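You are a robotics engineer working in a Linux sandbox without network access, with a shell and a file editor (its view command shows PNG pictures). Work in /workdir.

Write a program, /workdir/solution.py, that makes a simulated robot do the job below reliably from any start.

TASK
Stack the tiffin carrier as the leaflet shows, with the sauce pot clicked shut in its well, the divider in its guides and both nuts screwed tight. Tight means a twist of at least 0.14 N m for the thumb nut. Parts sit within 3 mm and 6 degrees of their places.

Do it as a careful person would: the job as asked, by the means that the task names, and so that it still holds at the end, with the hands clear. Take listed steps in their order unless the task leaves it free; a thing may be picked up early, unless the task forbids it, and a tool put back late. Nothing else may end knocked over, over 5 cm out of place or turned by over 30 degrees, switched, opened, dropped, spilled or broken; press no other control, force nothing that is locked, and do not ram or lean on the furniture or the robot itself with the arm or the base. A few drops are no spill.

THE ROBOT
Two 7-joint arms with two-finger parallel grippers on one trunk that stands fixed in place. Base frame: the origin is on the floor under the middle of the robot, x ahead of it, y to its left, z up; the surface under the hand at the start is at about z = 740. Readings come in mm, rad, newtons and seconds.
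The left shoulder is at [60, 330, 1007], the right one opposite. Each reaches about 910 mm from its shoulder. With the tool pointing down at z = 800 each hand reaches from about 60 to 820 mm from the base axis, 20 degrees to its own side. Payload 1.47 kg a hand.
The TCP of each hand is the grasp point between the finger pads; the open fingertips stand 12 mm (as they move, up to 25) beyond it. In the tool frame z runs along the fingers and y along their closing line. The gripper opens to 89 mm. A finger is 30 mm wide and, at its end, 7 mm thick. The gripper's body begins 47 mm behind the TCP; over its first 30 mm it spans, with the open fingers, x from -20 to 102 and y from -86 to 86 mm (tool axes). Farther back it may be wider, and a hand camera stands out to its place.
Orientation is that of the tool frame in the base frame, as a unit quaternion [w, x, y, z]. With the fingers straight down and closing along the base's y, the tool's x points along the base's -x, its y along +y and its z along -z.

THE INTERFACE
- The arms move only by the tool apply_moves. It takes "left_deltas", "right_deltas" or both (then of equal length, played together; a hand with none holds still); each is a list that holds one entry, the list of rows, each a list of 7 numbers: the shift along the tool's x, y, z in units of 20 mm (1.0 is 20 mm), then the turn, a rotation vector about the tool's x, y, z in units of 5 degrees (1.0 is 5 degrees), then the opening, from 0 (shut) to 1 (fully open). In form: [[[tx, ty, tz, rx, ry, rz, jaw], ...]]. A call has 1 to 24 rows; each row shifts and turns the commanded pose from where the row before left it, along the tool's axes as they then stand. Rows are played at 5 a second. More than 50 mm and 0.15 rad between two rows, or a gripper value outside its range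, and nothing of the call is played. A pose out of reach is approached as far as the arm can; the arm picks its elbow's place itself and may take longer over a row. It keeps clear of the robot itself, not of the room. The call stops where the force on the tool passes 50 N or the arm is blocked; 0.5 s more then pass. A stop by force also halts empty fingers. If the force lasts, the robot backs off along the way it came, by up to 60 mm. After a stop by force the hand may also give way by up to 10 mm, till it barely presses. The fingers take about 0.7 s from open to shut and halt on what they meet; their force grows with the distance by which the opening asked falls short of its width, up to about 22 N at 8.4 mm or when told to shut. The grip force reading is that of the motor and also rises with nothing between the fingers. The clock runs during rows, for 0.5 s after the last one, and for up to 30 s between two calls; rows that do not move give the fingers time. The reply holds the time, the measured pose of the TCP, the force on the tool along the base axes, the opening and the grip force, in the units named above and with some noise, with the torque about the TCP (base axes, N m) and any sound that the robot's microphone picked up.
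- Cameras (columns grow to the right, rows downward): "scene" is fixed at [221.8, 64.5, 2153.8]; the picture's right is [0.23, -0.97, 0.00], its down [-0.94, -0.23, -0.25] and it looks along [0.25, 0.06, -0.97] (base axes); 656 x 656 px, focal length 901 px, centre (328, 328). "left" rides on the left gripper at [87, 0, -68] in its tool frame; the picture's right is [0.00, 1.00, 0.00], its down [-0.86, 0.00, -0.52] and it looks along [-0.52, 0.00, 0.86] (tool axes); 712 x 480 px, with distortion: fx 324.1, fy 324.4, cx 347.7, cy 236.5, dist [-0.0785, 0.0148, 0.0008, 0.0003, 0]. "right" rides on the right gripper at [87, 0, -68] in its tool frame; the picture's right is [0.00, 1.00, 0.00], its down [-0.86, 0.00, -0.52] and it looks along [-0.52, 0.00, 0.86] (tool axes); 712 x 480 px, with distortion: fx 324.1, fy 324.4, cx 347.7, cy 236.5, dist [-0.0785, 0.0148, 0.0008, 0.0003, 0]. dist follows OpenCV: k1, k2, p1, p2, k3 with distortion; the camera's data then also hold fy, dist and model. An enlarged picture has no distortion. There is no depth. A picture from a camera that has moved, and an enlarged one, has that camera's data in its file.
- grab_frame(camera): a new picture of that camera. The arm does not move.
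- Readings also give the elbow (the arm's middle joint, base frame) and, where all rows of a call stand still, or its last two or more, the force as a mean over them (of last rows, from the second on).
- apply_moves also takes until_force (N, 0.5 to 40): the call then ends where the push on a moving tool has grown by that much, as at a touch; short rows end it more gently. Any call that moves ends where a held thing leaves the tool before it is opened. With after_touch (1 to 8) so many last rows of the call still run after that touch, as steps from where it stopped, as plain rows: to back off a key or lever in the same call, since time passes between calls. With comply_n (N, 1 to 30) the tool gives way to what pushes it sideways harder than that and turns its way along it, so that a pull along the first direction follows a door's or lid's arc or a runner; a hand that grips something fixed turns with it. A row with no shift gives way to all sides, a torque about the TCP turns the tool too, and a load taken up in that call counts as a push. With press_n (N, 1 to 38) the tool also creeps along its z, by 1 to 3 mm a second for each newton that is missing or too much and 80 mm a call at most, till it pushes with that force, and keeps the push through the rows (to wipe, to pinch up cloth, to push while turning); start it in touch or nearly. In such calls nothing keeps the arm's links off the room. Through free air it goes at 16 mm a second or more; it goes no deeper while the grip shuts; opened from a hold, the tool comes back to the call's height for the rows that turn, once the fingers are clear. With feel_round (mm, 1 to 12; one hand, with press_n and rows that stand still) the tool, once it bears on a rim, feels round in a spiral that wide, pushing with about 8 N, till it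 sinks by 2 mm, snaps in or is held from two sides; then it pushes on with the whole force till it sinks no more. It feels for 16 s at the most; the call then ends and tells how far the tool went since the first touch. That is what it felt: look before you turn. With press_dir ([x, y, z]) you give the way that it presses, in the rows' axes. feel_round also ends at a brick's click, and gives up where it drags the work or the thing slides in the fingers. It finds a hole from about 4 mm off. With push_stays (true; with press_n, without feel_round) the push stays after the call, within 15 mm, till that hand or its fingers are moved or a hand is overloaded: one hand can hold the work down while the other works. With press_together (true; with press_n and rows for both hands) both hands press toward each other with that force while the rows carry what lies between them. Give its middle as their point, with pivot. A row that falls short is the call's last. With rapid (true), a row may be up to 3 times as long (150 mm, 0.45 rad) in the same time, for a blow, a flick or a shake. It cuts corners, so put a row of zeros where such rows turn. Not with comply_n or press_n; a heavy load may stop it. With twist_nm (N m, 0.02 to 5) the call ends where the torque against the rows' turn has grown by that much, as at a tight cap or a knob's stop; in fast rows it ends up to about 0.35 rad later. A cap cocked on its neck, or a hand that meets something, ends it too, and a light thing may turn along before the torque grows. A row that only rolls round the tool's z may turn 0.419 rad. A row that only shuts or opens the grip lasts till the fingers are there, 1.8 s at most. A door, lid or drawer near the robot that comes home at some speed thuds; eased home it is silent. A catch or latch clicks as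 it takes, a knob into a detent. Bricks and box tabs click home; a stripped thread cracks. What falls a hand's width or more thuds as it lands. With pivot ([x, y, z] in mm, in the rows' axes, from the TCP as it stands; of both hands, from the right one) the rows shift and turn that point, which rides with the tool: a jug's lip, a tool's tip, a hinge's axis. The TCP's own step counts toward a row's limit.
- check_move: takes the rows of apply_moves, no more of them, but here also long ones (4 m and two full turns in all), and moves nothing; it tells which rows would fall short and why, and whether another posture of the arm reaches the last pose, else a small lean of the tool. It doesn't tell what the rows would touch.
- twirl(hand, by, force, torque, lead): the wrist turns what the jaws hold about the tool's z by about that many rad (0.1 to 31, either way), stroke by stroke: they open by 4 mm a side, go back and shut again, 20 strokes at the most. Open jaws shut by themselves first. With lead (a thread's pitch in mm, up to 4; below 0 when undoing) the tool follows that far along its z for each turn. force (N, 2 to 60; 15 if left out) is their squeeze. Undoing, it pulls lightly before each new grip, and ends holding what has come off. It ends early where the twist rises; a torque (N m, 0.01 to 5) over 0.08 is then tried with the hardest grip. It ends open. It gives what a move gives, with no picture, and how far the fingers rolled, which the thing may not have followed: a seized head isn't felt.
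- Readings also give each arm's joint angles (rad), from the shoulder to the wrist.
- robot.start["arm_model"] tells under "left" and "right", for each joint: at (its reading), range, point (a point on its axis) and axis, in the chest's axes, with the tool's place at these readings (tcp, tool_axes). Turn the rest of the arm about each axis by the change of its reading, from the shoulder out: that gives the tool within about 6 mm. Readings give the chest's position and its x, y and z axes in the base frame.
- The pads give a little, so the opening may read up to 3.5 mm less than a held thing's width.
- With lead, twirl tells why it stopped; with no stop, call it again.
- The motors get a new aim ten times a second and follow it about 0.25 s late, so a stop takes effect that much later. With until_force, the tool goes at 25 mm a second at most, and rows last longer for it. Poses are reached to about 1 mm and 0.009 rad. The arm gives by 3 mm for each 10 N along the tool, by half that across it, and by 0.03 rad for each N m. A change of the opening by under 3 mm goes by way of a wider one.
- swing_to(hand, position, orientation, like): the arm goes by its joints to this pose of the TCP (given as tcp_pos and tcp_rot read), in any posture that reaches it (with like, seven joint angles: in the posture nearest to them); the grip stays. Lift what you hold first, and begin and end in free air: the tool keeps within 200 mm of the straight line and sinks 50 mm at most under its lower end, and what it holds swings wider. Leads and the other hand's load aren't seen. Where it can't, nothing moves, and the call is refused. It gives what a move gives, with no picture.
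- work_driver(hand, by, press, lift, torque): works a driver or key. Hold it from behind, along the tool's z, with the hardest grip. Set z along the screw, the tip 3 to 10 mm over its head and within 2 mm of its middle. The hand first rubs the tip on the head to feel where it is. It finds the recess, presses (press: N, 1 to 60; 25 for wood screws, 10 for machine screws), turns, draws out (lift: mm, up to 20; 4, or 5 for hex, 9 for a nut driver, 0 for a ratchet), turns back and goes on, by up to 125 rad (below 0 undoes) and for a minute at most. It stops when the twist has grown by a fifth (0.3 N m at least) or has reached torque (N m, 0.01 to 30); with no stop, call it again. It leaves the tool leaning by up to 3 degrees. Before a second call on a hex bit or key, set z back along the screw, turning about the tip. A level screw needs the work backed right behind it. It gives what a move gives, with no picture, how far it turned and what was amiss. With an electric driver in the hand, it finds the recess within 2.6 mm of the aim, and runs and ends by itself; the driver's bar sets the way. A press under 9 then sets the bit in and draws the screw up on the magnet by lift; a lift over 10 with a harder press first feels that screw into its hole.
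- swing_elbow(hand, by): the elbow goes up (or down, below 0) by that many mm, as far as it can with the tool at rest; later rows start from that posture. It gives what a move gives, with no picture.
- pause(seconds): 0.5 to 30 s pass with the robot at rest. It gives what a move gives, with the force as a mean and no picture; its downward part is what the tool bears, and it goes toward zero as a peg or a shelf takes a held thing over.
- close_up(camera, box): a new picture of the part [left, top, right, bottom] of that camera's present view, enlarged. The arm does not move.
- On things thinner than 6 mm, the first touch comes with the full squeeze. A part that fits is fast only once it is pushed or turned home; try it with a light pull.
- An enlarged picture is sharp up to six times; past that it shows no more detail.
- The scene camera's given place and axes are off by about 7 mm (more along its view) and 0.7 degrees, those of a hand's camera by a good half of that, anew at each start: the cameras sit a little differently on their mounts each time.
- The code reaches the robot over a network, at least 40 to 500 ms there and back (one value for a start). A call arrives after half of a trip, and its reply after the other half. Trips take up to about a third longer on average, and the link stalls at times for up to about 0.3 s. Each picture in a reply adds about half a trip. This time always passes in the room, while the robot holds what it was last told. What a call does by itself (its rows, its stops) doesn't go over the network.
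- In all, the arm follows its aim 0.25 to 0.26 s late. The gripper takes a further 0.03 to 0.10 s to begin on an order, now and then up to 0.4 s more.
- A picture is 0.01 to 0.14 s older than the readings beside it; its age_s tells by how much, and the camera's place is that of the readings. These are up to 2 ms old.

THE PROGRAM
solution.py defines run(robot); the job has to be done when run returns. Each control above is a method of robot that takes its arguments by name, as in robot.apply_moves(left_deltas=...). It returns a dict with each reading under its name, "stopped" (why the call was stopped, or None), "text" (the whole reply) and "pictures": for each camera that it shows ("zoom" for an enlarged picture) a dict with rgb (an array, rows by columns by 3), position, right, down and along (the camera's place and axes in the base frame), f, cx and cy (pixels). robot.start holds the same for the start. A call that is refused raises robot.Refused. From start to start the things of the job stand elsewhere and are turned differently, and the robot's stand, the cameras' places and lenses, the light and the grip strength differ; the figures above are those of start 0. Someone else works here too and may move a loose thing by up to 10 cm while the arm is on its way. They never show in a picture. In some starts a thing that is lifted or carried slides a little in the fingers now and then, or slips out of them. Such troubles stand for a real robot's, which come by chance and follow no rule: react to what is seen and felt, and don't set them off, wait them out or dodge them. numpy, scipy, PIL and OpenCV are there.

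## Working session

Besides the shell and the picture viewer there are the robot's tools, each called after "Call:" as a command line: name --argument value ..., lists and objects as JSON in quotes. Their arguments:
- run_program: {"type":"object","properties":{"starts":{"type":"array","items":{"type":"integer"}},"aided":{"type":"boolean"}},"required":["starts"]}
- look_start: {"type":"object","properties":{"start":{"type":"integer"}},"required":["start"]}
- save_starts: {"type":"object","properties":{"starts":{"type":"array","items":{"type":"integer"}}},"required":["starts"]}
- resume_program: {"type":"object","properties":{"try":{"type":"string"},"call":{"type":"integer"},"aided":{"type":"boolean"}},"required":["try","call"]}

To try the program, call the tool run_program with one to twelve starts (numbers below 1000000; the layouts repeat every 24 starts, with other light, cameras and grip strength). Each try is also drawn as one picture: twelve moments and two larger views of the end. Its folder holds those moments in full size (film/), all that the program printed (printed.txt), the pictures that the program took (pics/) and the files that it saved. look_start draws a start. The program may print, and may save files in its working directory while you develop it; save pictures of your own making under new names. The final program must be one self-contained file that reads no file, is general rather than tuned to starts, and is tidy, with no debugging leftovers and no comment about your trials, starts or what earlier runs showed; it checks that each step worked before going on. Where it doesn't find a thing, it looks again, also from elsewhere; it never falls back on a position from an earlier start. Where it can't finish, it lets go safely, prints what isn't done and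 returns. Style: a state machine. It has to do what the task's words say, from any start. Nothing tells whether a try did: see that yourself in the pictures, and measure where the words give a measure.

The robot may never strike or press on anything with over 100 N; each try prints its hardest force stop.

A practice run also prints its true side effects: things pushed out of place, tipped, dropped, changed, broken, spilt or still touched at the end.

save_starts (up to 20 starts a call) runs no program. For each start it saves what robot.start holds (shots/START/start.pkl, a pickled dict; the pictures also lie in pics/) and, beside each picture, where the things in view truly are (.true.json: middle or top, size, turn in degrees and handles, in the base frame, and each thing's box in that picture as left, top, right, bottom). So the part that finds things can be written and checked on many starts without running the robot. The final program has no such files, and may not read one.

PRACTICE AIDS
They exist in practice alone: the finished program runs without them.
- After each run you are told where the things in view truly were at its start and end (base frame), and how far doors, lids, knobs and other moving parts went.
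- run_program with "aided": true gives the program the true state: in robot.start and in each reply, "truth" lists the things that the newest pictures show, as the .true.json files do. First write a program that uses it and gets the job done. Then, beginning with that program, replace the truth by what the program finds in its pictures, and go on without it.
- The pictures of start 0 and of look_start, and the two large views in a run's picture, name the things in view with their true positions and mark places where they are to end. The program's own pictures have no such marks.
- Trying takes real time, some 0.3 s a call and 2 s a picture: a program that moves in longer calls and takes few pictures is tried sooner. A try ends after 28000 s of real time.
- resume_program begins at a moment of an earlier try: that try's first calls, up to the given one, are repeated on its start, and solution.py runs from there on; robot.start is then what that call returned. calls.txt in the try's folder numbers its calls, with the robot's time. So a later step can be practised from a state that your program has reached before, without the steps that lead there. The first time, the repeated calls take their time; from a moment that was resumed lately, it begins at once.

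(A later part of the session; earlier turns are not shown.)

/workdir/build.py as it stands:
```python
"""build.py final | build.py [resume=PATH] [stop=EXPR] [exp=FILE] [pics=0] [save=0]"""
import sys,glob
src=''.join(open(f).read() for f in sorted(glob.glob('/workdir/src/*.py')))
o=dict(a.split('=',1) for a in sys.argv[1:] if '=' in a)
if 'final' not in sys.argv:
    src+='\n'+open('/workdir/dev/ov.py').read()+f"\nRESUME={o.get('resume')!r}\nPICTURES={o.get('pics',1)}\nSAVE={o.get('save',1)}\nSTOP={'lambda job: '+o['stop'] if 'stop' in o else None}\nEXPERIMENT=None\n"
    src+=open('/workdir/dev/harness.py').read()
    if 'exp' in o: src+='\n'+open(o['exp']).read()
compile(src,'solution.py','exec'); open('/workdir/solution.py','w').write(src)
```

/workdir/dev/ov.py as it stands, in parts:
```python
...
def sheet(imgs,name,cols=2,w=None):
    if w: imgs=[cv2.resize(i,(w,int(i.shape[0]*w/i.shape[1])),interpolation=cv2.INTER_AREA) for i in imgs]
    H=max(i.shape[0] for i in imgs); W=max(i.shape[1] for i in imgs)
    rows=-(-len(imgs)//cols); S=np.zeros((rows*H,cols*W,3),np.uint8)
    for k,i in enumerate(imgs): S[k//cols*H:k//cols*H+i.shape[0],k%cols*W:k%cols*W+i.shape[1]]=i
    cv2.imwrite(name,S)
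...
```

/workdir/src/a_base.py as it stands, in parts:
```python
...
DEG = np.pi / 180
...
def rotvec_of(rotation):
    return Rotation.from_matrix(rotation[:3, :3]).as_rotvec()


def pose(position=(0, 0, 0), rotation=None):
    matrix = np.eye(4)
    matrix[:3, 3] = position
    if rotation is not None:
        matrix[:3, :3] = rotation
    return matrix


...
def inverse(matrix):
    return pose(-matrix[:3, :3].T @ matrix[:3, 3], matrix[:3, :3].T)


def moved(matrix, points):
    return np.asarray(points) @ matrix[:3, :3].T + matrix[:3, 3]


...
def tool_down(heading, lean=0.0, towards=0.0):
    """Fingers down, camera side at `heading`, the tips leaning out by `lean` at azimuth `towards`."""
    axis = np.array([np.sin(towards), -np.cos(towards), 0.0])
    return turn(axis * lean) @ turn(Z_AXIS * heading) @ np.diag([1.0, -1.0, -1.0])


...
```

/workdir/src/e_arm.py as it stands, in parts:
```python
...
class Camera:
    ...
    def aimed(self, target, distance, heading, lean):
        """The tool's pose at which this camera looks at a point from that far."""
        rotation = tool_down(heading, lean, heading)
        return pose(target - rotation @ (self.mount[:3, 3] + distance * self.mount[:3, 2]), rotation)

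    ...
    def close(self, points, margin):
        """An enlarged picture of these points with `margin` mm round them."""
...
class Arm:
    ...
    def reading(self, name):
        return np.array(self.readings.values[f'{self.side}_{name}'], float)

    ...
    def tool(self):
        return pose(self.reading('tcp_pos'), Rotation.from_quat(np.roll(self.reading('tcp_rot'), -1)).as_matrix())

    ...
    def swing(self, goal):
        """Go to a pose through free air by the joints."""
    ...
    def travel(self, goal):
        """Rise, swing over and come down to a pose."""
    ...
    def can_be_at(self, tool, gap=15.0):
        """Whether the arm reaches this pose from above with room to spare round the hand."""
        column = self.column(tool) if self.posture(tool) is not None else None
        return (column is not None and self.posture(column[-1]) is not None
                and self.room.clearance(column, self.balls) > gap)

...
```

```bash
cd /workdir; cut -c1-260 runs/007_start0/out.txt; ls runs/007_start0
```

```text
== state_survey step 0 call 0
  #1 1s apply1 r [459.3, -54.9, 1024.5] w88.5 F[0.5, 0.8, 0.1] M[0.0, 0.01, 0.02]  right joints allow a turn about the tool's z of: [5.585, -0.524]
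  #2 3s swing r [269.6, -479.8, 1059.5] w88.5 F[-0.2, -0.8, 0.6] M[0.0, 0.0, 0.0]  
  #3 10s swing l [329.9, 260.1, 1059.9] w89.0 F[-0.6, -0.1, 0.3] M[0.04, 0.01, -0.01]  
  #4 12s swing l [520.0, 330.1, 1037.2] w89.0 F[0.4, 0.3, 0.5] M[-0.01, 0.02, 0.0]  
  #5 13s pause l [519.9, 329.9, 1037.2] w89.0 F[-0.04, 0.13, -0.27] M[0.0, 0.0, -0.01]  
  #6 grab_frame 
  #7 16s swing l [526.9, 41.6, 1036.8] w89.0 F[-0.4, 0.4, 0.8] M[-0.03, 0.01, 0.03]  
  #8 17s pause l [526.9, 41.6, 1036.8] w89.0 F[0.17, -0.22, 0.06] M[0.04, -0.01, 0.0]  
  #9 grab_frame 
 SPOT #6 frame: 
 SPOT #9 frame: [610. 174.]
 SPOT #6 green tin: [604. 194.] [430. 408.]
 SPOT #9 green tin: 
 SPOT #6 sauce pot: [787.  91.]
 SPOT #9 sauce pot: [788.  91.]
 SPOT #6 stopper: 
 SPOT #9 stopper: [475. 111.]
 SPOT #6 yellow tin: [604. 194.] [772. 354.]
 SPOT #9 yellow tin: [773. 335.]
 SPOT #6 divider: [719.  96.]
 SPOT #9 divider: [720. 101.]
 SPOT #6 pink tin: [604. 194.]
 SPOT #9 pink tin: [ 551. -109.]
 SPOT #6 lid: [721. -49.]
 SPOT #9 lid: [721. -44.]
 SPOT #6 handle: 
 SPOT #9 handle: 
 SPOT #6 nut: [537. 298.] [598. 353.]
 SPOT #9 nut: [600. 347.]
 SPOT #6 nut: [537. 298.] [598. 353.]
 SPOT #9 nut: [600. 347.]
  #10 28s swing l [571.4, 183.5, 1037.4] w89.0 F[0.5, 0.3, 0.6] M[0.01, 0.02, -0.01]  
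  #11 29s pause l [571.4, 183.6, 1037.4] w89.0 F[-0.38, -0.26, -0.02] M[0.04, -0.02, -0.01]  
  #12 grab_frame 
 SPOT #12 frame: [608. 178.]
  #13 close_up [227, 161, 457, 316]
 FIT measure frame_edges #13 at [607.98 176.98 740.  ] yaw 94.5 tilt 0.0 moved [-0.02 -0.52  0.  ] [0.   0.   0.54] agree 0.61
== state_calibrate step 0 call 13
  #14 32s swing l [565.3, 200.7, 1036.5] w89.0 F[0.1, -0.3, -0.2] M[-0.01, -0.02, 0.05]  
  #15 33s pause l [564.9, 201.9, 1036.6] w89.0 F[-0.1, -0.04, -0.06] M[-0.02, -0.01, 0.01]  
  #16 grab_frame 
 SPOT #16 green tin: [866. 266.]
  #17 37s swing l [480.4, 164.4, 1060.2] w89.0 F[0.4, -0.7, -0.1] M[-0.02, -0.01, 0.0]  
  #18 40s swing l [826.7, 270.3, 1024.9] w89.0 F[-0.3, -0.2, 0.8] M[0.03, -0.01, -0.02]  
  #19 42s apply2 l [826.8, 268.6, 977.5] w89.0 F[0.1, -0.4, 0.2] M[-0.01, 0.0, -0.02]  left joints allow a turn about the tool's z of: [3.316, -3.491]
  #20 43s pause l [826.8, 268.7, 977.5] w89.0 F[0.17, -0.02, 0.28] M[-0.03, -0.01, -0.01]  
  #21 grab_frame 
  #22 close_up [229, 158, 461, 314]
 FIT measure tin_edges #22 at [870.28 269.32 740.  ] yaw 124.1 tilt 0.0 moved [4.28 2.82 0.  ] [ 0.    0.   -1.91] agree 0.31
  #23 45s apply2 l [827.2, 267.5, 1023.7] w89.0 F[-0.2, 0.8, 0.2] M[0.03, -0.01, -0.01]  left joints allow a turn about the tool's z of: [3.142, -3.491]
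  #24 48s swing l [405.4, 377.2, 1037.4] w89.0 F[-0.7, 0.1, -0.4] M[0.02, -0.02, -0.01]  
  #25 49s pause l [405.6, 377.1, 1037.5] w89.0 F[0.05, 0.07, 0.03] M[0.01, -0.02, -0.03]  
  #26 grab_frame 
 SPOT #26 green tin: [425. 408.]
  #27 close_up [226, 159, 462, 319]
 FIT measure tin_edges #27 at [425.13 408.26 740.  ] yaw 80.3 tilt 0.0 moved [ 0.13 -0.24  0.  ] [0.   0.   0.31] agree 0.68
  #28 56s swing l [407.5, 385.9, 934.2] w89.0 F[-0.1, 0.7, 1.3] M[-0.03, 0.0, 0.02]  
  #29 57s pause l [407.7, 385.4, 933.8] w89.0 F[-0.25, -0.13, -0.16] M[-0.01, 0.0, 0.01]  
  #30 close_up [184, 109, 512, 330]
  #31 59s swing l [425.5, 392.7, 888.3] w89.0 F[-1.1, 0.6, 0.0] M[-0.03, 0.0, 0.0]  
  #32 60s pause l [425.7, 392.2, 888.2] w89.0 F[-0.07, -0.04, 0.21] M[-0.01, -0.02, -0.01]  
  #33 close_up [135, 61, 559, 347]
  #34 62s swing l [465.3, 364.3, 997.4] w89.0 F[-1.3, -0.7, 0.4] M[0.0, 0.0, 0.03]  
  #35 64s pause l [465.3, 364.4, 997.0] w89.0 F[0.01, 0.15, -0.01] M[-0.02, 0.02, 0.0]  
  #36 close_up [248, 159, 455, 298]
  #37 67s swing l [380.5, 380.4, 978.7] w89.0 F[0.7, 0.1, 0.5] M[0.0, 0.02, -0.01]  
  #38 68s pause l [380.5, 380.4, 978.7] w89.0 F[-0.15, 0.36, -0.05] M[-0.03, -0.01, -0.04]  
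  #39 close_up [227, 156, 472, 321]
  #40 70s swing l [414.2, 372.1, 882.0] w89.0 F[0.2, -1.3, -0.7] M[0.04, -0.02, -0.01]  
  #41 72s pause l [414.1, 372.3, 882.4] w89.0 F[-0.15, 0.09, -0.43] M[-0.01, -0.01, 0.0]  
  #42 close_up [118, 81, 576, 389]
  #43 74s swing l [446.4, 357.8, 998.2] w89.0 F[0.9, 0.5, -0.8] M[-0.01, 0.05, 0.0]  
  #44 75s pause l [446.2, 357.9, 998.1] w89.0 F[0.15, -0.24, 0.26] M[-0.02, 0.01, 0.02]  
  #45 close_up [212, 148, 480, 328]
  #46 77s swing l [457.2, 391.5, 1002.3] w89.0 F[-0.3, -0.5, 0.2] M[-0.01, 0.03, -0.03]  
  #47 78s pause l [457.1, 391.5, 1002.3] w89.0 F[0.04, -0.18, 0.11] M[-0.02, -0.01, 0.0]  
  #48 close_up [240, 163, 456, 309]
 CAL 7 views agree 0.96 shift [ 4.66  0.2  -2.56] turn [-0.32 -0.11  0.31] scale 0.9995
  #49 85s apply1 l [456.4, 392.0, 1024.4] w89.0 F[-1.1, -0.2, 0.5] M[0.02, 0.02, -0.01]  left joints allow a turn about the tool's z of: [5.585, -1.745]
  #50 89s swing l [575.2, 189.2, 1033.9] w89.0 F[0.5, 0.2, 0.3] M[-0.01, -0.02, -0.02]  
  #51 90s pause l [575.3, 189.0, 1033.9] w89.0 F[-0.02, -0.21, 0.29] M[-0.04, 0.0, -0.01]  
  #52 grab_frame 
 SPOT #52 frame: [605. 174.]
  #53 close_up [235, 162, 466, 318]
 FIT measure frame_edges #53 at [605.09 174.62 740.  ] yaw 94.2 tilt 0.0 moved [0.09 1.12 0.  ] [0.   0.   0.21] agree 0.79
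== state_find step 0 call 53
  #54 93s swing l [568.7, 206.6, 1034.4] w89.0 F[0.5, 0.2, -0.6] M[0.04, -0.01, 0.0]  
  #55 94s pause l [568.9, 206.5, 1034.5] w89.0 F[0.31, 0.12, 0.01] M[-0.01, -0.02, -0.01]  
  #56 grab_frame 
 SPOT #56 green tin: [864. 265.]
  #57 98s swing l [828.2, 272.6, 1024.2] w89.0 F[0.2, 0.1, 0.2] M[-0.01, -0.01, 0.03]  
  #58 99s apply2 l [827.4, 272.7, 974.2] w89.0 F[0.4, -0.1, 0.1] M[0.04, 0.0, 0.01]  left joints allow a turn about the tool's z of: [3.316, -3.491]
  #59 100s pause l [827.4, 273.2, 974.1] w89.0 F[-0.03, -0.18, 0.14] M[0.0, 0.02, 0.02]  
  #60 grab_frame 
  #61 close_up [232, 159, 465, 316]
 FIT measure tin_edges #61 at [870.85 265.36 740.  ] yaw 121.6 tilt 0.0 moved [6.35 0.36 0.  ] [ 0.    0.   -4.36] agree 0.26
  #62 102s apply2 l [828.1, 272.8, 1025.1] w89.0 F[-0.1, 0.0, 0.1] M[0.0, 0.04, -0.01]  left joints allow a turn about the tool's z of: [3.142, -3.491]
  #63 105s swing l [403.9, 381.2, 1034.9] w89.0 F[0.1, 0.7, 0.4] M[0.0, 0.02, 0.0]  
  #64 107s pause l [403.9, 381.1, 1034.9] w89.0 F[0.07, 0.02, -0.22] M[0.01, -0.01, 0.02]  
  #65 grab_frame 
 SPOT #65 green tin: [426. 404.]
  #66 close_up [229, 161, 464, 320]
 FIT measure tin_edges #66 at [426.7  404.05 740.  ] yaw 80.1 tilt 0.0 moved [0.2  0.05 0.  ] [0.   0.   0.11] agree 0.97
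== state_pick step 0 call 66
  #67 110s apply3 l [403.9, 381.2, 1034.9] w21.4 F[-0.02, -0.04, 0.27] M[-0.04, 0.04, 0.02]  left joints allow a turn about the tool's z of: [4.189, -3.142]
  #68 114s swing l [481.3, 394.2, 1024.9] w21.4 F[-0.5, 0.4, -0.4] M[-0.01, 0.0, 0.0]  
  #69 116s apply8 l [480.6, 396.7, 842.6] w21.4 F[0.5, 0.5, -1.2] M[0.0, 0.03, 0.01]  left joints allow a turn about the tool's z of: [1.047, -5.76]
  #70 118s pause l [480.8, 396.4, 842.8] w21.4 F[-0.16, 0.0, 0.11] M[0.01, -0.02, 0.01]  
  #71 close_up [213, 41, 692, 364]
 FIT measure tin_edges #71 at [426.94 404.39 740.  ] yaw 80.1 tilt 0.0 moved [0.25 0.34 0.  ] [0.   0.   0.01] agree 0.99
  #72 119s apply2 l [479.8, 394.5, 824.8] w21.4 F[-1.1, 0.6, -0.1] M[0.02, -0.02, 0.0]  left joints allow a turn about the tool's z of: [1.047, -5.76]
  #73 121s apply8 l [481.1, 394.4, 789.5] w21.4 F[0.3, 1.5, -0.6] M[-0.03, 0.04, 0.0] {'until_force': 6} left joints allow a turn about the tool's z of: [0.873, -5.76]
  #74 122s apply1 l [482.5, 394.3, 788.3] w21.4 F[-0.2, 0.0, -0.8] M[-0.01, -0.01, -0.03]  left joints allow a turn about the tool's z of: [0.873, -5.76]
  #75 124s pause l [482.3, 394.3, 788.3] w21.4 F[-0.04, 0.18, 0.13] M[-0.04, -0.05, -0.01]  
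  #76 124s apply1 l [481.0, 395.4, 788.6] w21.4 F[0.5, 0.2, 0.5] M[-0.03, 0.03, 0.03]  left joints allow a turn about the tool's z of: [0.873, -5.76]
  #77 126s pause l [480.8, 395.5, 789.4] w21.4 F[-0.07, 0.0, -0.03] M[0.0, 0.03, 0.01]  
  #78 126s apply1 l [480.8, 394.5, 788.2] w21.4 F[0.2, -0.1, -0.6] M[-0.04, 0.04, -0.04]  left joints allow a turn about the tool's z of: [0.873, -5.76]
  #79 128s pause l [480.8, 394.6, 788.3] w21.4 F[0.02, 0.1, -0.14] M[-0.01, -0.01, -0.02]  
  #80 129s apply1 l [481.7, 395.9, 789.6] w21.4 F[-0.1, 0.3, 0.1] M[0.0, 0.01, -0.04]  left joints allow a turn about the tool's z of: [0.873, -5.76]
  #81 130s pause l [481.9, 395.9, 789.5] w21.4 F[-0.03, 0.02, -0.18] M[0.0, 0.02, 0.0]  
  #82 131s apply1 l [481.0, 394.6, 788.4] w21.4 F[-0.4, -0.4, 0.8] M[0.02, -0.03, -0.02]  left joints allow a turn about the tool's z of: [0.873, -5.76]
  #83 132s pause l [481.0, 394.6, 788.3] w21.4 F[0.03, 0.15, -0.36] M[-0.02, 0.03, -0.03]  
  #84 134s apply3 l [481.0, 394.6, 788.4] w4.8 F[0.02, 0.13, 0.01] M[-0.02, -0.02, -0.01]  left joints allow a turn about the tool's z of: [0.873, -5.76]
  #85 135s pause l [481.0, 394.6, 788.4] w4.8 F[0.08, 0.06, -0.17] M[-0.04, -0.02, -0.05]  
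  #86 close_up [111, 54, 712, 459]
 FIT measure_hold tin_edges #86 at [427.83 403.85 740.07] yaw 80.2 tilt 0.1 moved [ 0.88 -0.54  0.07] [0.07 0.01 0.1 ] agree 1.00
  #87 137s apply4 l [480.5, 393.9, 813.8] w4.8 F[0.1, -0.2, -1.7] M[-0.02, -0.09, -0.04]  left joints allow a turn about the tool's z of: [1.047, -5.76]
== state_align step 0 call 87
  #88 139s apply9 l [481.9, 395.2, 1024.4] w4.8 F[0.2, -0.7, -1.7] M[0.06, -0.08, 0.01]  left joints allow a turn about the tool's z of: [1.047, -5.934]
  #89 141s swing l [539.5, 169.2, 1025.3] w4.8 F[0.4, 0.4, -0.9] M[0.0, -0.03, 0.0]  
  #90 142s apply2 l [539.5, 169.3, 986.7] w4.8 F[-0.1, 0.9, -1.7] M[0.01, -0.09, -0.02]  left joints allow a turn about the tool's z of: [1.745, -5.061]
  #91 144s pause l [539.2, 169.2, 986.7] w4.8 F[0.12, -0.01, -1.47] M[-0.01, -0.09, 0.01]  
  #92 close_up [109, 52, 712, 459]
 FIT measure_hold tin_edges #92 at [485.82 165.1  937.91] yaw 94.4 tilt 0.4 moved [ 0.34 -0.19 -0.34] [-0.32  0.18  0.08] agree 0.97
  #93 close_up [5, 56, 436, 347]
 FIT state_align posts #93 at [606.02 175.31 740.  ] yaw 95.0 tilt 0.0 moved [0.93 0.69 0.  ] [0.  0.  0.8] agree 0.90
  #94 146s apply5 l [658.4, 180.7, 985.3] w4.8 F[-0.7, -0.3, -1.3] M[0.02, -0.07, -0.01]  left joints allow a turn about the tool's z of: [1.571, -4.712]
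== state_insert step 0 call 94
  #95 148s apply2 l [659.8, 179.4, 959.4] w4.8 F[0.4, 0.0, -1.0] M[0.0, -0.04, -0.01]  left joints allow a turn about the tool's z of: [1.571, -4.712]
  #96 149s apply3 l [660.3, 179.5, 941.0] w4.8 F[-0.4, -0.9, -1.7] M[-0.02, -0.09, 0.02]  left joints allow a turn about the tool's z of: [1.571, -4.712]
  #97 150s pause l [660.2, 179.5, 941.4] w4.8 F[0.01, -0.28, -1.33] M[0.03, -0.1, 0.03]  
  #98 151s apply1 l [660.1, 180.6, 940.6] w4.8 F[-0.3, -0.2, -1.2] M[0.0, -0.07, 0.01]  left joints allow a turn about the tool's z of: [1.571, -4.887]
  #99 152s pause l [660.1, 180.4, 940.8] w4.8 F[0.12, -0.04, -1.56] M[0.0, -0.07, -0.02]  
  #100 153s apply1 l [659.3, 179.0, 941.5] w4.8 F[0.1, -0.2, -0.7] M[0.03, -0.08, 0.0]  left joints allow a turn about the tool's z of: [1.571, -4.712]
  #101 154s pause l [659.4, 179.1, 941.4] w4.8 F[-0.08, 0.1, -1.52] M[-0.01, -0.08, 0.01]  
  #102 155s apply1 l [660.5, 180.3, 941.1] w4.8 F[0.5, 0.1, -1.4] M[0.02, -0.08, 0.01]  left joints allow a turn about the tool's z of: [1.571, -4.887]
  #103 156s pause l [660.4, 180.4, 941.0] w4.8 F[-0.21, -0.18, -1.61] M[-0.01, -0.07, -0.03]  
  #104 157s apply1 l [659.5, 179.1, 940.6] w4.8 F[0.3, 0.4, -1.8] M[-0.02, -0.11, 0.01]  left joints allow a turn about the tool's z of: [1.571, -4.887]
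  #105 158s pause l [659.7, 179.1, 940.4] w4.8 F[-0.1, -0.12, -1.43] M[-0.04, -0.1, -0.02]  
  #106 close_up [110, 52, 712, 458]
 FIT measure_hold tin_edges #106 at [606.91 175.16 891.98] yaw 94.7 tilt 1.2 moved [0.42 0.47 0.54] [-0.47 -0.6  -0.2 ] agree 0.97
  #107 160s apply1 l [659.1, 180.7, 938.8] w4.8 F[-0.1, -0.4, -1.2] M[0.01, -0.11, 0.0]  left joints allow a turn about the tool's z of: [1.571, -4.712]
  #108 161s pause l [659.1, 181.0, 938.7] w4.8 F[0.28, -0.02, -1.72] M[0.01, -0.08, 0.0]  
  #109 162s apply1 l [660.0, 180.6, 937.6] w4.8 F[-0.4, 0.2, -1.6] M[0.02, -0.06, -0.01]  left joints allow a turn about the tool's z of: [1.571, -4.712]
  #110 163s pause l [659.9, 180.3, 937.6] w4.8 F[-0.09, 0.12, -1.37] M[-0.01, -0.07, 0.02]  
  #111 164s apply1 l [659.2, 180.3, 938.3] w4.8 F[0.5, 0.7, -1.4] M[0.02, -0.08, -0.01]  left joints allow a turn about the tool's z of: [1.571, -4.712]
  #112 165s pause l [659.2, 180.2, 938.1] w4.8 F[0.07, -0.05, -1.53] M[0.02, -0.06, 0.0]  
  #113 166s apply1 l [659.4, 179.9, 937.8] w4.8 F[0.1, -0.3, -1.8] M[0.02, -0.06, 0.02]  left joints allow a turn about the tool's z of: [1.571, -4.712]
  #114 168s pause l [659.5, 180.2, 938.1] w4.8 F[0.13, -0.42, -1.35] M[0.03, -0.04, -0.01]  
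  #115 168s apply1 l [659.8, 180.0, 937.4] w4.8 F[0.8, 0.5, -2.0] M[-0.03, -0.07, 0.01]  left joints allow a turn about the tool's z of: [1.571, -4.712]
  #116 170s pause l [659.8, 179.8, 937.5] w4.8 F[-0.27, 0.1, -1.45] M[0.02, -0.07, 0.01]  
  #117 172s apply10 l [659.8, 178.7, 927.1] w4.8 F[-1.1, 0.4, -2.0] M[0.07, -0.09, -0.02] {'until_force': 4} left joints allow a turn about the tool's z of: [1.571, -4.887]
  #118 175s apply7 l [659.8, 180.0, 897.3] w4.8 F[0.1, -0.5, -2.6] M[0.02, -0.07, 0.0] {'until_force': 4} left joints allow a turn about the tool's z of: [1.571, -4.887] | stopped in row 7 (left hand): the force on the tool changed by as much as was asked; the
  #119 176s pause l [660.2, 180.0, 897.8] w4.8 F[-0.06, -0.34, -1.43] M[0.0, -0.14, 0.07]  
seated at 104.39755505869766
  #120 grab_frame 
  #121 178s apply3 l [660.1, 180.0, 897.8] w12.3 F[-0.08, 0.04, -0.05] M[0.0, 0.02, -0.04]  left joints allow a turn about the tool's z of: [1.571, -4.887] | heard: thud
  #122 179s apply4 l [659.7, 180.4, 937.6] w12.3 F[0.5, -0.2, 0.5] M[0.01, -0.01, 0.01]  left joints allow a turn about the tool's z of: [1.571, -4.887]
== state_check step 0 call 122
  #123 180s apply2 l [659.2, 180.0, 967.5] w12.3 F[0.0, 0.2, -0.3] M[0.0, 0.01, 0.03]  left joints allow a turn about the tool's z of: [1.571, -4.712]
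  #124 181s pause l [659.2, 179.9, 967.3] w12.3 F[-0.06, -0.16, 0.1] M[0.02, 0.0, 0.03]  
  #125 close_up [246, 43, 568, 261]
 FIT state_check tin_edges #125 at [605.21 175.45 748.44] yaw 95.1 tilt 0.3 moved [-0.82  0.14  2.44] [-0.17  0.25  0.05] agree 0.90
== state_find step 1 call 125
calls.txt
f0013_measure_frame_edges.jpg
f0022_measure_tin_edges.jpg
f0027_measure_tin_edges.jpg
f0053_measure_frame_edges.jpg
f0061_measure_tin_edges.jpg
f0066_measure_tin_edges.jpg
f0071_measure_tin_edges.jpg
f0086_measure_hold_tin_edges.jpg
f0092_measure_hold_tin_edges.jpg
f0093_state_align_posts.jpg
f0106_measure_hold_tin_edges.jpg
f0125_state_check_tin_edges.jpg
film
film.png
fits.pkl
out.txt
pics
printed.txt
s0.pkl
s122.pkl
s125.pkl
s13.pkl
s53.pkl
s66.pkl
s87.pkl
s94.pkl
solution.py
```

```bash
cd /workdir; cat > dev/sh.py <<'E'
import sys,cv2,numpy as np,glob
exec(open('/workdir/dev/ov.py').read())
run=glob.glob(f'/workdir/runs/{int(sys.argv[1]):03d}_*')[0]; ims=[]; cols=2; w=None
for a in sys.argv[2:]:
    if a[0]=='c': cols=int(a[1:]); continue
    if a[0]=='w': w=int(a[1:]); continue
    raw=a[0]=='r'; n=int(a.lstrip('r'))
    f=[] if raw else sorted(glob.glob(f'{run}/f{n:04d}_*.jpg'))
    if f: i=cv2.imread(f[-1])
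    else: i=cv2.imread(sorted(glob.glob(f'{run}/pics/{n:03d}_*.png'))[0]); i=np.clip(i*1.35,0,255).astype(np.uint8)
    cv2.putText(i,a,(5,20),0,0.7,(255,0,255),2); ims.append(i)
sheet(ims,'/workdir/dev/o.png',cols,w)
E
python3 dev/sh.py 7 6 9 53 86 93 120
cat > dev/x1.py <<'E'
def EXPERIMENT(job):
    a=job.left; R=SPY.r
    a.travel(pose([540,170,1000],tool_down(90*DEG)))
    def mv(d,n=1,tag=''):
        T=a.tool; q=a.reading('joint angles'); row=[*(T[:3,:3].T@np.array(d,float)/20/n),0,0,0,1.0]
        r=R.apply_moves(left_deltas=[[[float(x) for x in row]]*n]); r=R.pause(seconds=0.5); a.readings.values=r
        print('MV',tag,d,n,'err',a.tool[:3,3]-T[:3,3]-d,'rot',rotvec_of(a.tool@inverse(T))/DEG,'dq',((a.reading('joint angles')-q)*1000).round())
    for d in ([0.1,0,0],[0.3,0,0],[1,0,0],[3,0,0]):
        for s in (1,1,1,-1,-1,-1): mv(np.array(d)*s)
    for k in range(8): mv([0,0,-2],2)
    for k in range(5): mv([0,0,-10],5)
    for k in range(3): mv([0,0,22],5)
E
python3 build.py resume=/workdir/runs/007_start0/s13.pkl exp=dev/x1.py
```

```text
Traceback (most recent call last):
  File "/workdir/dev/sh.py", line 10, in <module>
    else: i=cv2.imread(sorted(glob.glob(f'{run}/pics/{n:03d}_*.png'))[0]); i=np.clip(i*1.35,0,255).astype(np.uint8)
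                       ~~~~~~~~~~~~~~~~~~~~~~~~~~~~~~~~~~~~~~~~~~~~~~^^^
IndexError: list index out of range
```

View /workdir/dev/o.png

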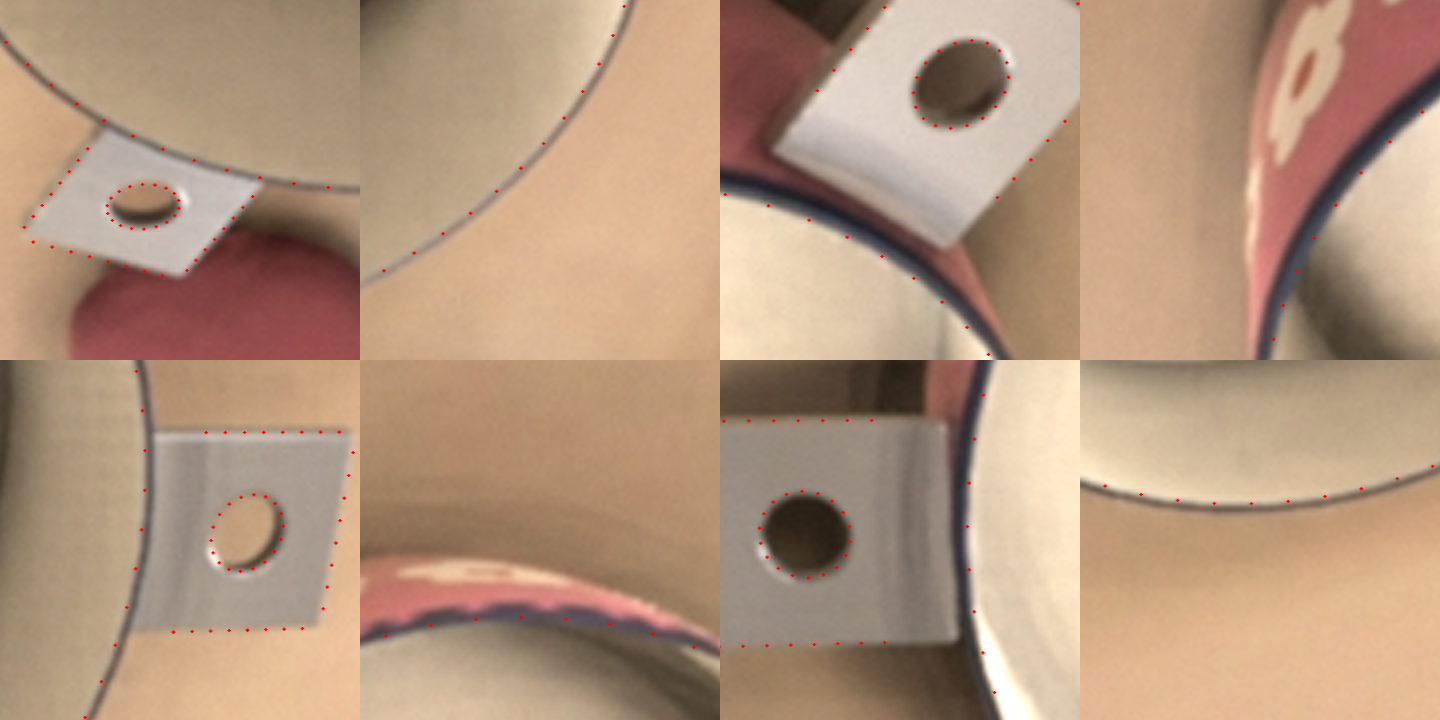

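Call:
resume_program --try "007_start0" --call 13

```text
start 0: the program ran to its end; ended at 128 s after 83 calls; force stops 0; side effects: none; picture: runs/008_start0/film.png
truly, at the start (base frame, mm): tiffin frame middle [605.0, 175.0, 832.0], turned -86.0 degrees; green tiffin tin middle [427.0, 404.0, 762.0], turned -100.0 degrees; yellow tiffin tin middle [774.0, 336.0, 762.0], turned -87.0 degrees; pink tiffin tin middle [547.0, -111.0, 762.0], turned -106.0 degrees; divider middle [715.0, 97.0, 761.0], turned -91.0 degrees; sauce pot middle [785.0, 88.0, 752.0], turned -12.0 degrees; tiffin lid middle [715.0, -46.0, 752.0], turned -97.0 degrees; tiffin handle middle [766.0, -169.0, 761.0], turned 16.0 degrees; sauce pot stopper middle [471.0, 110.0, 747.0], turned 154.0 degrees; thumb nut middle [534.0, 293.0, 748.0], turned -172.0 degrees; thumb nut middle [596.0, 349.0, 748.0], turned -76.0 degrees; pink hood middle [560.0, -255.0, 763.0], turned -90.0 degrees; teal hood middle [645.0, -255.0, 763.0], turned -90.0 degrees; divider holder middle [715.0, 97.0, 748.0], turned -91.0 degrees; pink collar middle [560.0, -340.0, 749.0], turned -90.0 degrees; yellow hood middle [730.0, -255.0, 763.0], turned -90.0 degrees
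truly, at the end (base frame, mm): tiffin frame middle [605.0, 175.0, 832.0], turned -86.0 degrees; green tiffin tin middle [427.0, 404.0, 762.0], turned -100.0 degrees; yellow tiffin tin middle [774.0, 336.0, 762.0], turned -87.0 degrees; pink tiffin tin middle [547.0, -111.0, 762.0], turned -106.0 degrees; divider middle [715.0, 97.0, 761.0], turned -91.0 degrees; sauce pot middle [785.0, 88.0, 752.0], turned -12.0 degrees; tiffin lid middle [715.0, -46.0, 752.0], turned -97.0 degrees; tiffin handle middle [766.0, -169.0, 761.0], turned 16.0 degrees; sauce pot stopper middle [471.0, 110.0, 747.0], turned 154.0 degrees; thumb nut middle [534.0, 293.0, 748.0], turned -172.0 degrees; thumb nut middle [596.0, 349.0, 748.0], turned -76.0 degrees; divider holder middle [715.0, 97.0, 748.0], turned -91.0 degrees; pink baby bottle middle [560.0, -425.0, 796.0], turned -90.0 degrees; pink collar middle [560.0, -340.0, 749.0], turned -90.0 degrees
```

```bash
cd /workdir; ls runs/007_start0/pics | grep png | tr '\n' ' '; grep MV runs/008_start0/out.txt | cut -c1-170
```

```text
000_left.png 000_right.png 000_scene.png 007_left.png 011_left.png 015_left.png 016_zoom.png 019_left.png 026_left.png 027_zoom.png 032_left.png 033_zoom.png 038_zoom.png 041_zoom.png 045_zoom.png 049_zoom.png 052_zoom.png 056_zoom.png 059_zoom.png 065_left.png 066_zoom.png 069_left.png 074_left.png 075_zoom.png 080_left.png 081_zoom.png 087_zoom.png 104_zoom.png 111_zoom.png 112_zoom.png 127_zoom.png 143_left.png 149_zoom.png MV  [0.1 0.  0. ] 1 err [ 0.   0.1 -0.3] rot [0. 0. 0.] dq [-1. -2.  2.  2.  2. -2.  0.]
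MV  [0.1 0.  0. ] 1 err [-0.1  0.   0. ] rot [0. 0. 0.] dq [0. 0. 0. 0. 0. 0. 0.]
MV  [0.1 0.  0. ] 1 err [-0.1  0.   0.1] rot [0. 0. 0.] dq [0. 0. 0. 0. 0. 0. 0.]
MV  [-0.1 -0.  -0. ] 1 err [-0.8 -0.2 -0.2] rot [0. 0. 0.] dq [ 7.  2. -5.  3. -2. -2.  2.]
MV  [-0.1 -0.  -0. ] 1 err [0.1 0.  0. ] rot [0. 0. 0.] dq [0. 0. 0. 0. 0. 0. 0.]
MV  [-0.1 -0.  -0. ] 1 err [0.1 0.  0. ] rot [0. 0. 0.] dq [0. 0. 0. 0. 0. 0. 0.]
MV  [0.3 0.  0. ] 1 err [-0.3  0.   0. ] rot [0. 0. 0.] dq [0. 0. 0. 0. 0. 0. 0.]
MV  [0.3 0.  0. ] 1 err [-0.3  0.   0. ] rot [0. 0. 0.] dq [0. 0. 0. 0. 0. 0. 0.]
MV  [0.3 0.  0. ] 1 err [ 0.8  0.3 -0.2] rot [0. 0. 0.] dq [-6. -2.  5. -3.  2.  2. -2.]
MV  [-0.3 -0.  -0. ] 1 err [0.3 0.  0. ] rot [0. 0. 0.] dq [0. 0. 0. 0. 0. 0. 0.]
MV  [-0.3 -0.  -0. ] 1 err [-0.8 -0.5  0.1] rot [0. 0. 0.] dq [ 6.  2. -5.  3. -2. -2.  2.]
MV  [-0.3 -0.  -0. ] 1 err [0.3 0.  0. ] rot [0. 0. 0.] dq [0. 0. 0. 0. 0. 0. 0.]
MV  [1 0 0] 1 err [0.  0.3 0. ] rot [0. 0. 0.] dq [-6. -2.  5. -3.  2.  2. -2.]
MV  [1 0 0] 1 err [ 0.1  0.4 -0.2] rot [0. 0. 0.] dq [-7. -2.  3. -4.  2.  2. -2.]
MV  [1 0 0] 1 err [-0.2  0.2  0.3] rot [0. 0. 0.] dq [-7. -2.  5. -3.  1.  0. -2.]
MV  [-1  0  0] 1 err [ 0.  -0.3 -0.1] rot [-0.08 -0.08  0.  ] dq [ 7.  2. -5.  3. -1.  0.  2.]
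MV  [-1  0  0] 1 err [-0.3  0.2 -0.2] rot [ 0.08  0.08 -0.  ] dq [11.  2. -7.  6. -2. -4.  0.]
MV  [-1  0  0] 1 err [0.1 0.  0.2] rot [0. 0. 0.] dq [ 5.  2. -5.  3. -2.  0.  2.]
MV  [3 0 0] 1 err [-0.7  0.  -0.6] rot [0. 0. 0.] dq [-17.  -6.  14.  -9.   5.   2.  -4.]
MV  [3 0 0] 1 err [-0.2 -0.3  0.1] rot [0. 0. 0.] dq [-18.  -5.  12. -10.   4.   3.  -1.]
MV  [3 0 0] 1 err [0.6 1.  0. ] rot [0. 0. 0.] dq [-24.  -7.  14. -14.   5.   6.  -6.]
MV  [-3  0  0] 1 err [ 0.7 -0.8  0. ] rot [0. 0. 0.] dq [ 17.   5. -10.   9.  -3.  -4.   4.]
MV  [-3  0  0] 1 err [-0.4  0.3  1.1] rot [0. 0. 0.] dq [ 21.   6. -16.  12.  -6.  -2.   3.]
MV  [-3  0  0] 1 err [ 0.1 -0.6  0.1] rot [0. 0. 0.] dq [ 21.   5. -14.  10.  -3.  -3.   4.]
MV  [0, 0, -2] 2 err [ 0.2  0.  -0.6] rot [0. 0. 0.] dq [-2. -2.  4.  6.  3. -5. -2.]
MV  [0, 0, -2] 2 err [0.1 0.  0.2] rot [0. 0. 0.] dq [ 0. -2.  1.  3.  2. -4. -2.]
MV  [0, 0, -2] 2 err [ 0.1 -0.2 -0.4] rot [0. 0. 0.] dq [-1. -1.  4.  5.  2. -5. -1.]
MV  [0, 0, -2] 2 err [-0.9  0.  -0.2] rot [0. 0. 0.] dq [ 3.  0. -2.  7.  2. -7.  0.]
MV  [0, 0, -2] 2 err [ 0.4 -0.2 -0.3] rot [0. 0. 0.] dq [-2. -4.  4.  4.  3. -5. -2.]
MV  [0, 0, -2] 2 err [-0.1  0.1 -0.1] rot [0. 0. 0.] dq [-1. -2.  1.  5.  2. -5. -2.]
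MV  [0, 0, -2] 2 err [0.6 0.  0.3] rot [0. 0. 0.] dq [-4. -1.  4.  2.  3. -4. -2.]
MV  [0, 0, -2] 2 err [-0.1  1.1  0.6] rot [0. 0. 0.] dq [ 0.  0.  0.  3.  0. -3. -3.]
MV  [0, 0, -10] 5 err [-0.3 -1.3  0.3] rot [0. 0. 0.] dq [ -3.  -9.  12.  20.  13. -21.  -5.]
MV  [0, 0, -10] 5 err [ 0.   0.8 -0.8] rot [0. 0. 0.] dq [ -7. -11.  14.  21.  14. -27. -11.]
MV  [0, 0, -10] 5 err [ 0.2  0.9 -0.1] rot [0. 0. 0.] dq [ -7.  -8.  14.  19.  14. -22.  -8.]
MV  [0, 0, -10] 5 err [ 0.  -1.3  0.6] rot [0. 0. 0.] dq [ -9. -11.  16.  15.  13. -19.  -7.]
MV  [0, 0, -10] 5 err [0.3 0.2 0.4] rot [0. 0. 0.] dq [-18.   7.  31.  16.  -3. -30.   3.]
MV  [0, 0, 22] 5 err [-1.   1.  -1.3] rot [0. 0. 0.] dq [ 28.  19. -42. -30. -28.  47.  14.]
MV  [0, 0, 22] 5 err [-0.1 -1.3  0.8] rot [0. 0. 0.] dq [ 18.  16. -35. -45. -24.  54.  17.]
MV  [0, 0, 22] 5 err [ 1.1  0.1 -0.5] rot [0. 0. 0.] dq [  2.  12. -21. -51. -20.  54.  13.]
```

```bash
cd /workdir; df -h /workdir | tail -1; du -sh runs/007_start0; cat > dev/runs.py <<'E'
import glob,re,os
def rundir(n): return glob.glob(f'/workdir/runs/{int(n):03d}_*')[0]
def picmap(run):
    calls=[int(m.group(1)) for l in open(run+'/out.txt') if (m:=re.match(r'  #(\d+) (grab_frame|close_up)',l)) and 'REFUSED' not in l]
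    files=sorted(glob.glob(run+'/pics/*.png'),key=lambda f:int(os.path.basename(f).split('_')[0]))
    files=[f for f in files if not os.path.basename(f).startswith('000')]
    return dict(zip(calls[::-1],files[::-1]))
E
cat > dev/sh.py <<'E'
import sys,cv2,numpy as np,glob
exec(open('/workdir/dev/ov.py').read()+open('/workdir/dev/runs.py').read())
run=rundir(sys.argv[1]); pm=picmap(run); ims=[]; cols=2; w=None
for a in sys.argv[2:]:
    if a[0]=='c': cols=int(a[1:]); continue
    if a[0]=='w': w=int(a[1:]); continue
    if a[0]=='@': run=rundir(a[1:]); pm=picmap(run); continue
    raw=a[0]=='r'; n=int(a.lstrip('r'))
    f=[] if raw else sorted(glob.glob(f'{run}/f{n:04d}_*.jpg'))
    if f: i=cv2.imread(f[-1])
    else: i=cv2.imread(pm[n]); i=np.clip(i*1.35,0,255).astype(np.uint8)
    cv2.putText(i,a,(5,20),0,0.7,(255,0,255),2); ims.append(i)
sheet(ims,'/workdir/dev/o.png',cols,w)
E
python3 dev/sh.py 7 6 9 53 86 93 120
```

```text
/dev/vda        252G  1.6G   80G   2% /
48M	runs/007_start0
```

View /workdir/dev/o.png

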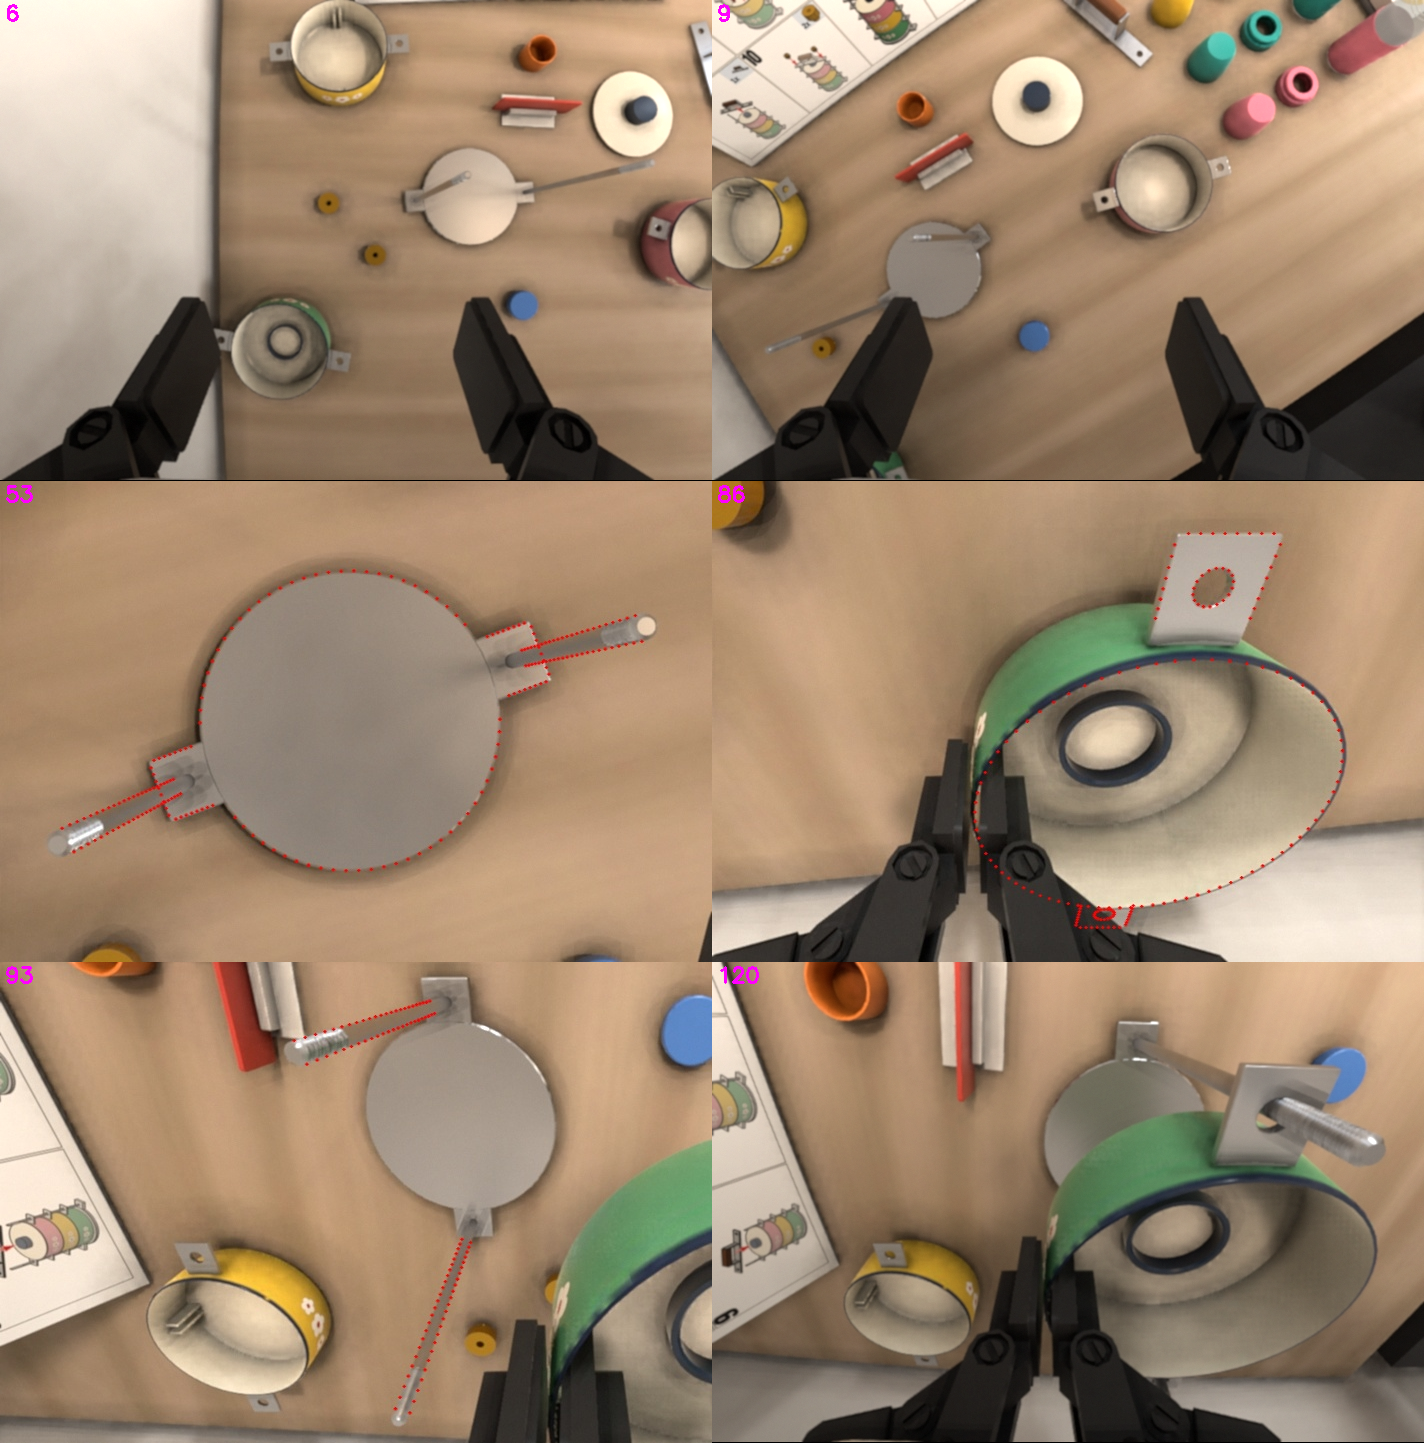

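```bash
cd /workdir; cat > dev/x2.py <<'E'
def EXPERIMENT(job):
    a=job.left; V=[]
    def shot(X,r,d,h,l,tag):
        T=a.camera.aimed(np.array(X,float),d,h*DEG,l*DEG)
        if not a.can_be_at(T,8): print('skip',tag,h,l); return
        a.swing(T); v=a.camera.close(np.array([X],float),r); V.append(dict(tag=tag,shot=v.shot,camera=v.camera,scale=v.scale,neutral=v.neutral,tool=v.tool,n=v.n)); print('SHOT',tag,v.n,h,l)
    F=job.frame
    for x in(-69,69):
        for h,l,d in((120,0,140),(-90,0,140),(0,0,140),(0,30,130)): shot(moved(F,[x,0,174]),16,d,h,l,f'tip{x}')
    for h,l in((90,0),(-90,0),(0,0),(180,0)): shot([427,404,750],30,170,h,l,'well')
    for h,l in((90,0),(-90,0),(0,0),(0,30)): shot([774,336,770],60,190,h,l,'yellow')
    for h,l in((90,0),(-90,0),(0,0),(0,30)): shot([715,97,755],50,200,h,l,'divider')
    pickle.dump(V,open('views.pkl','wb'))
E
python3 build.py resume=/workdir/runs/007_start0/s53.pkl exp=dev/x2.py
```

```text
(no output)
```

Call:
resume_program --try "007_start0" --call 53

```text
start 0: the program ran to its end; ended at 150 s after 39 calls; force stops 0; side effects: none; picture: runs/009_start0/film.png
truly, at the start (base frame, mm): tiffin frame middle [605.0, 175.0, 832.0], turned -86.0 degrees; green tiffin tin middle [427.0, 404.0, 762.0], turned -100.0 degrees; yellow tiffin tin middle [774.0, 336.0, 762.0], turned -87.0 degrees; pink tiffin tin middle [547.0, -111.0, 762.0], turned -106.0 degrees; divider middle [715.0, 97.0, 761.0], turned -91.0 degrees; sauce pot middle [785.0, 88.0, 752.0], turned -12.0 degrees; tiffin lid middle [715.0, -46.0, 752.0], turned -97.0 degrees; tiffin handle middle [766.0, -169.0, 761.0], turned 16.0 degrees; sauce pot stopper middle [471.0, 110.0, 747.0], turned 154.0 degrees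; thumb nut middle [534.0, 293.0, 748.0], turned -172.0 degrees; thumb nut middle [596.0, 349.0, 748.0], turned -76.0 degrees; pink hood middle [560.0, -255.0, 763.0], turned -90.0 degrees; teal hood middle [645.0, -255.0, 763.0], turned -90.0 degrees; divider holder middle [715.0, 97.0, 748.0], turned -91.0 degrees; pink collar middle [560.0, -340.0, 749.0], turned -90.0 degrees; yellow hood middle [730.0, -255.0, 763.0], turned -90.0 degrees
truly, at the end (base frame, mm): tiffin frame middle [605.0, 175.0, 832.0], turned -86.0 degrees; green tiffin tin middle [427.0, 404.0, 762.0], turned -100.0 degrees; yellow tiffin tin middle [774.0, 336.0, 762.0], turned -87.0 degrees; pink tiffin tin middle [547.0, -111.0, 762.0], turned -106.0 degrees; divider middle [715.0, 97.0, 761.0], turned -91.0 degrees; sauce pot middle [785.0, 88.0, 752.0], turned -12.0 degrees; tiffin lid middle [715.0, -46.0, 752.0], turned -97.0 degrees; tiffin handle middle [766.0, -169.0, 761.0], turned 16.0 degrees; sauce pot stopper middle [471.0, 110.0, 747.0], turned 154.0 degrees; thumb nut middle [534.0, 293.0, 748.0], turned -172.0 degrees; thumb nut middle [596.0, 349.0, 748.0], turned -76.0 degrees; divider holder middle [715.0, 97.0, 748.0], turned -91.0 degrees; leaflet middle [959.0, 112.0, 873.0], turned -87.0 degrees; yellow hood middle [730.0, -255.0, 763.0], turned -90.0 degrees; teal hood middle [645.0, -255.0, 763.0], turned -90.0 degrees; pink hood middle [560.0, -255.0, 763.0], turned -90.0 degrees
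```

```bash
cd /workdir; grep -E "SHOT|skip|Trace|Error" runs/009_start0/out.txt | tr '\n' ';'; python3 dev/sh.py 9 c3 w500 $(grep SHOT runs/009_start0/out.txt | awk '{print $3}')
```

```text
SHOT tip-69 57 120 0;SHOT tip-69 60 -90 0;SHOT tip-69 63 0 0;SHOT tip-69 66 0 30;SHOT tip69 70 120 0;SHOT tip69 73 -90 0;SHOT tip69 76 0 0;SHOT tip69 80 0 30;skip well 90 0;SHOT well 83 -90 0;skip well 0 0;skip well 180 0;skip yellow 90 0;skip yellow -90 0;skip yellow 0 0;SHOT yellow 86 0 30;SHOT divider 89 90 0;SHOT divider 92 -90 0;skip divider 0 0;skip divider 0 30;
```

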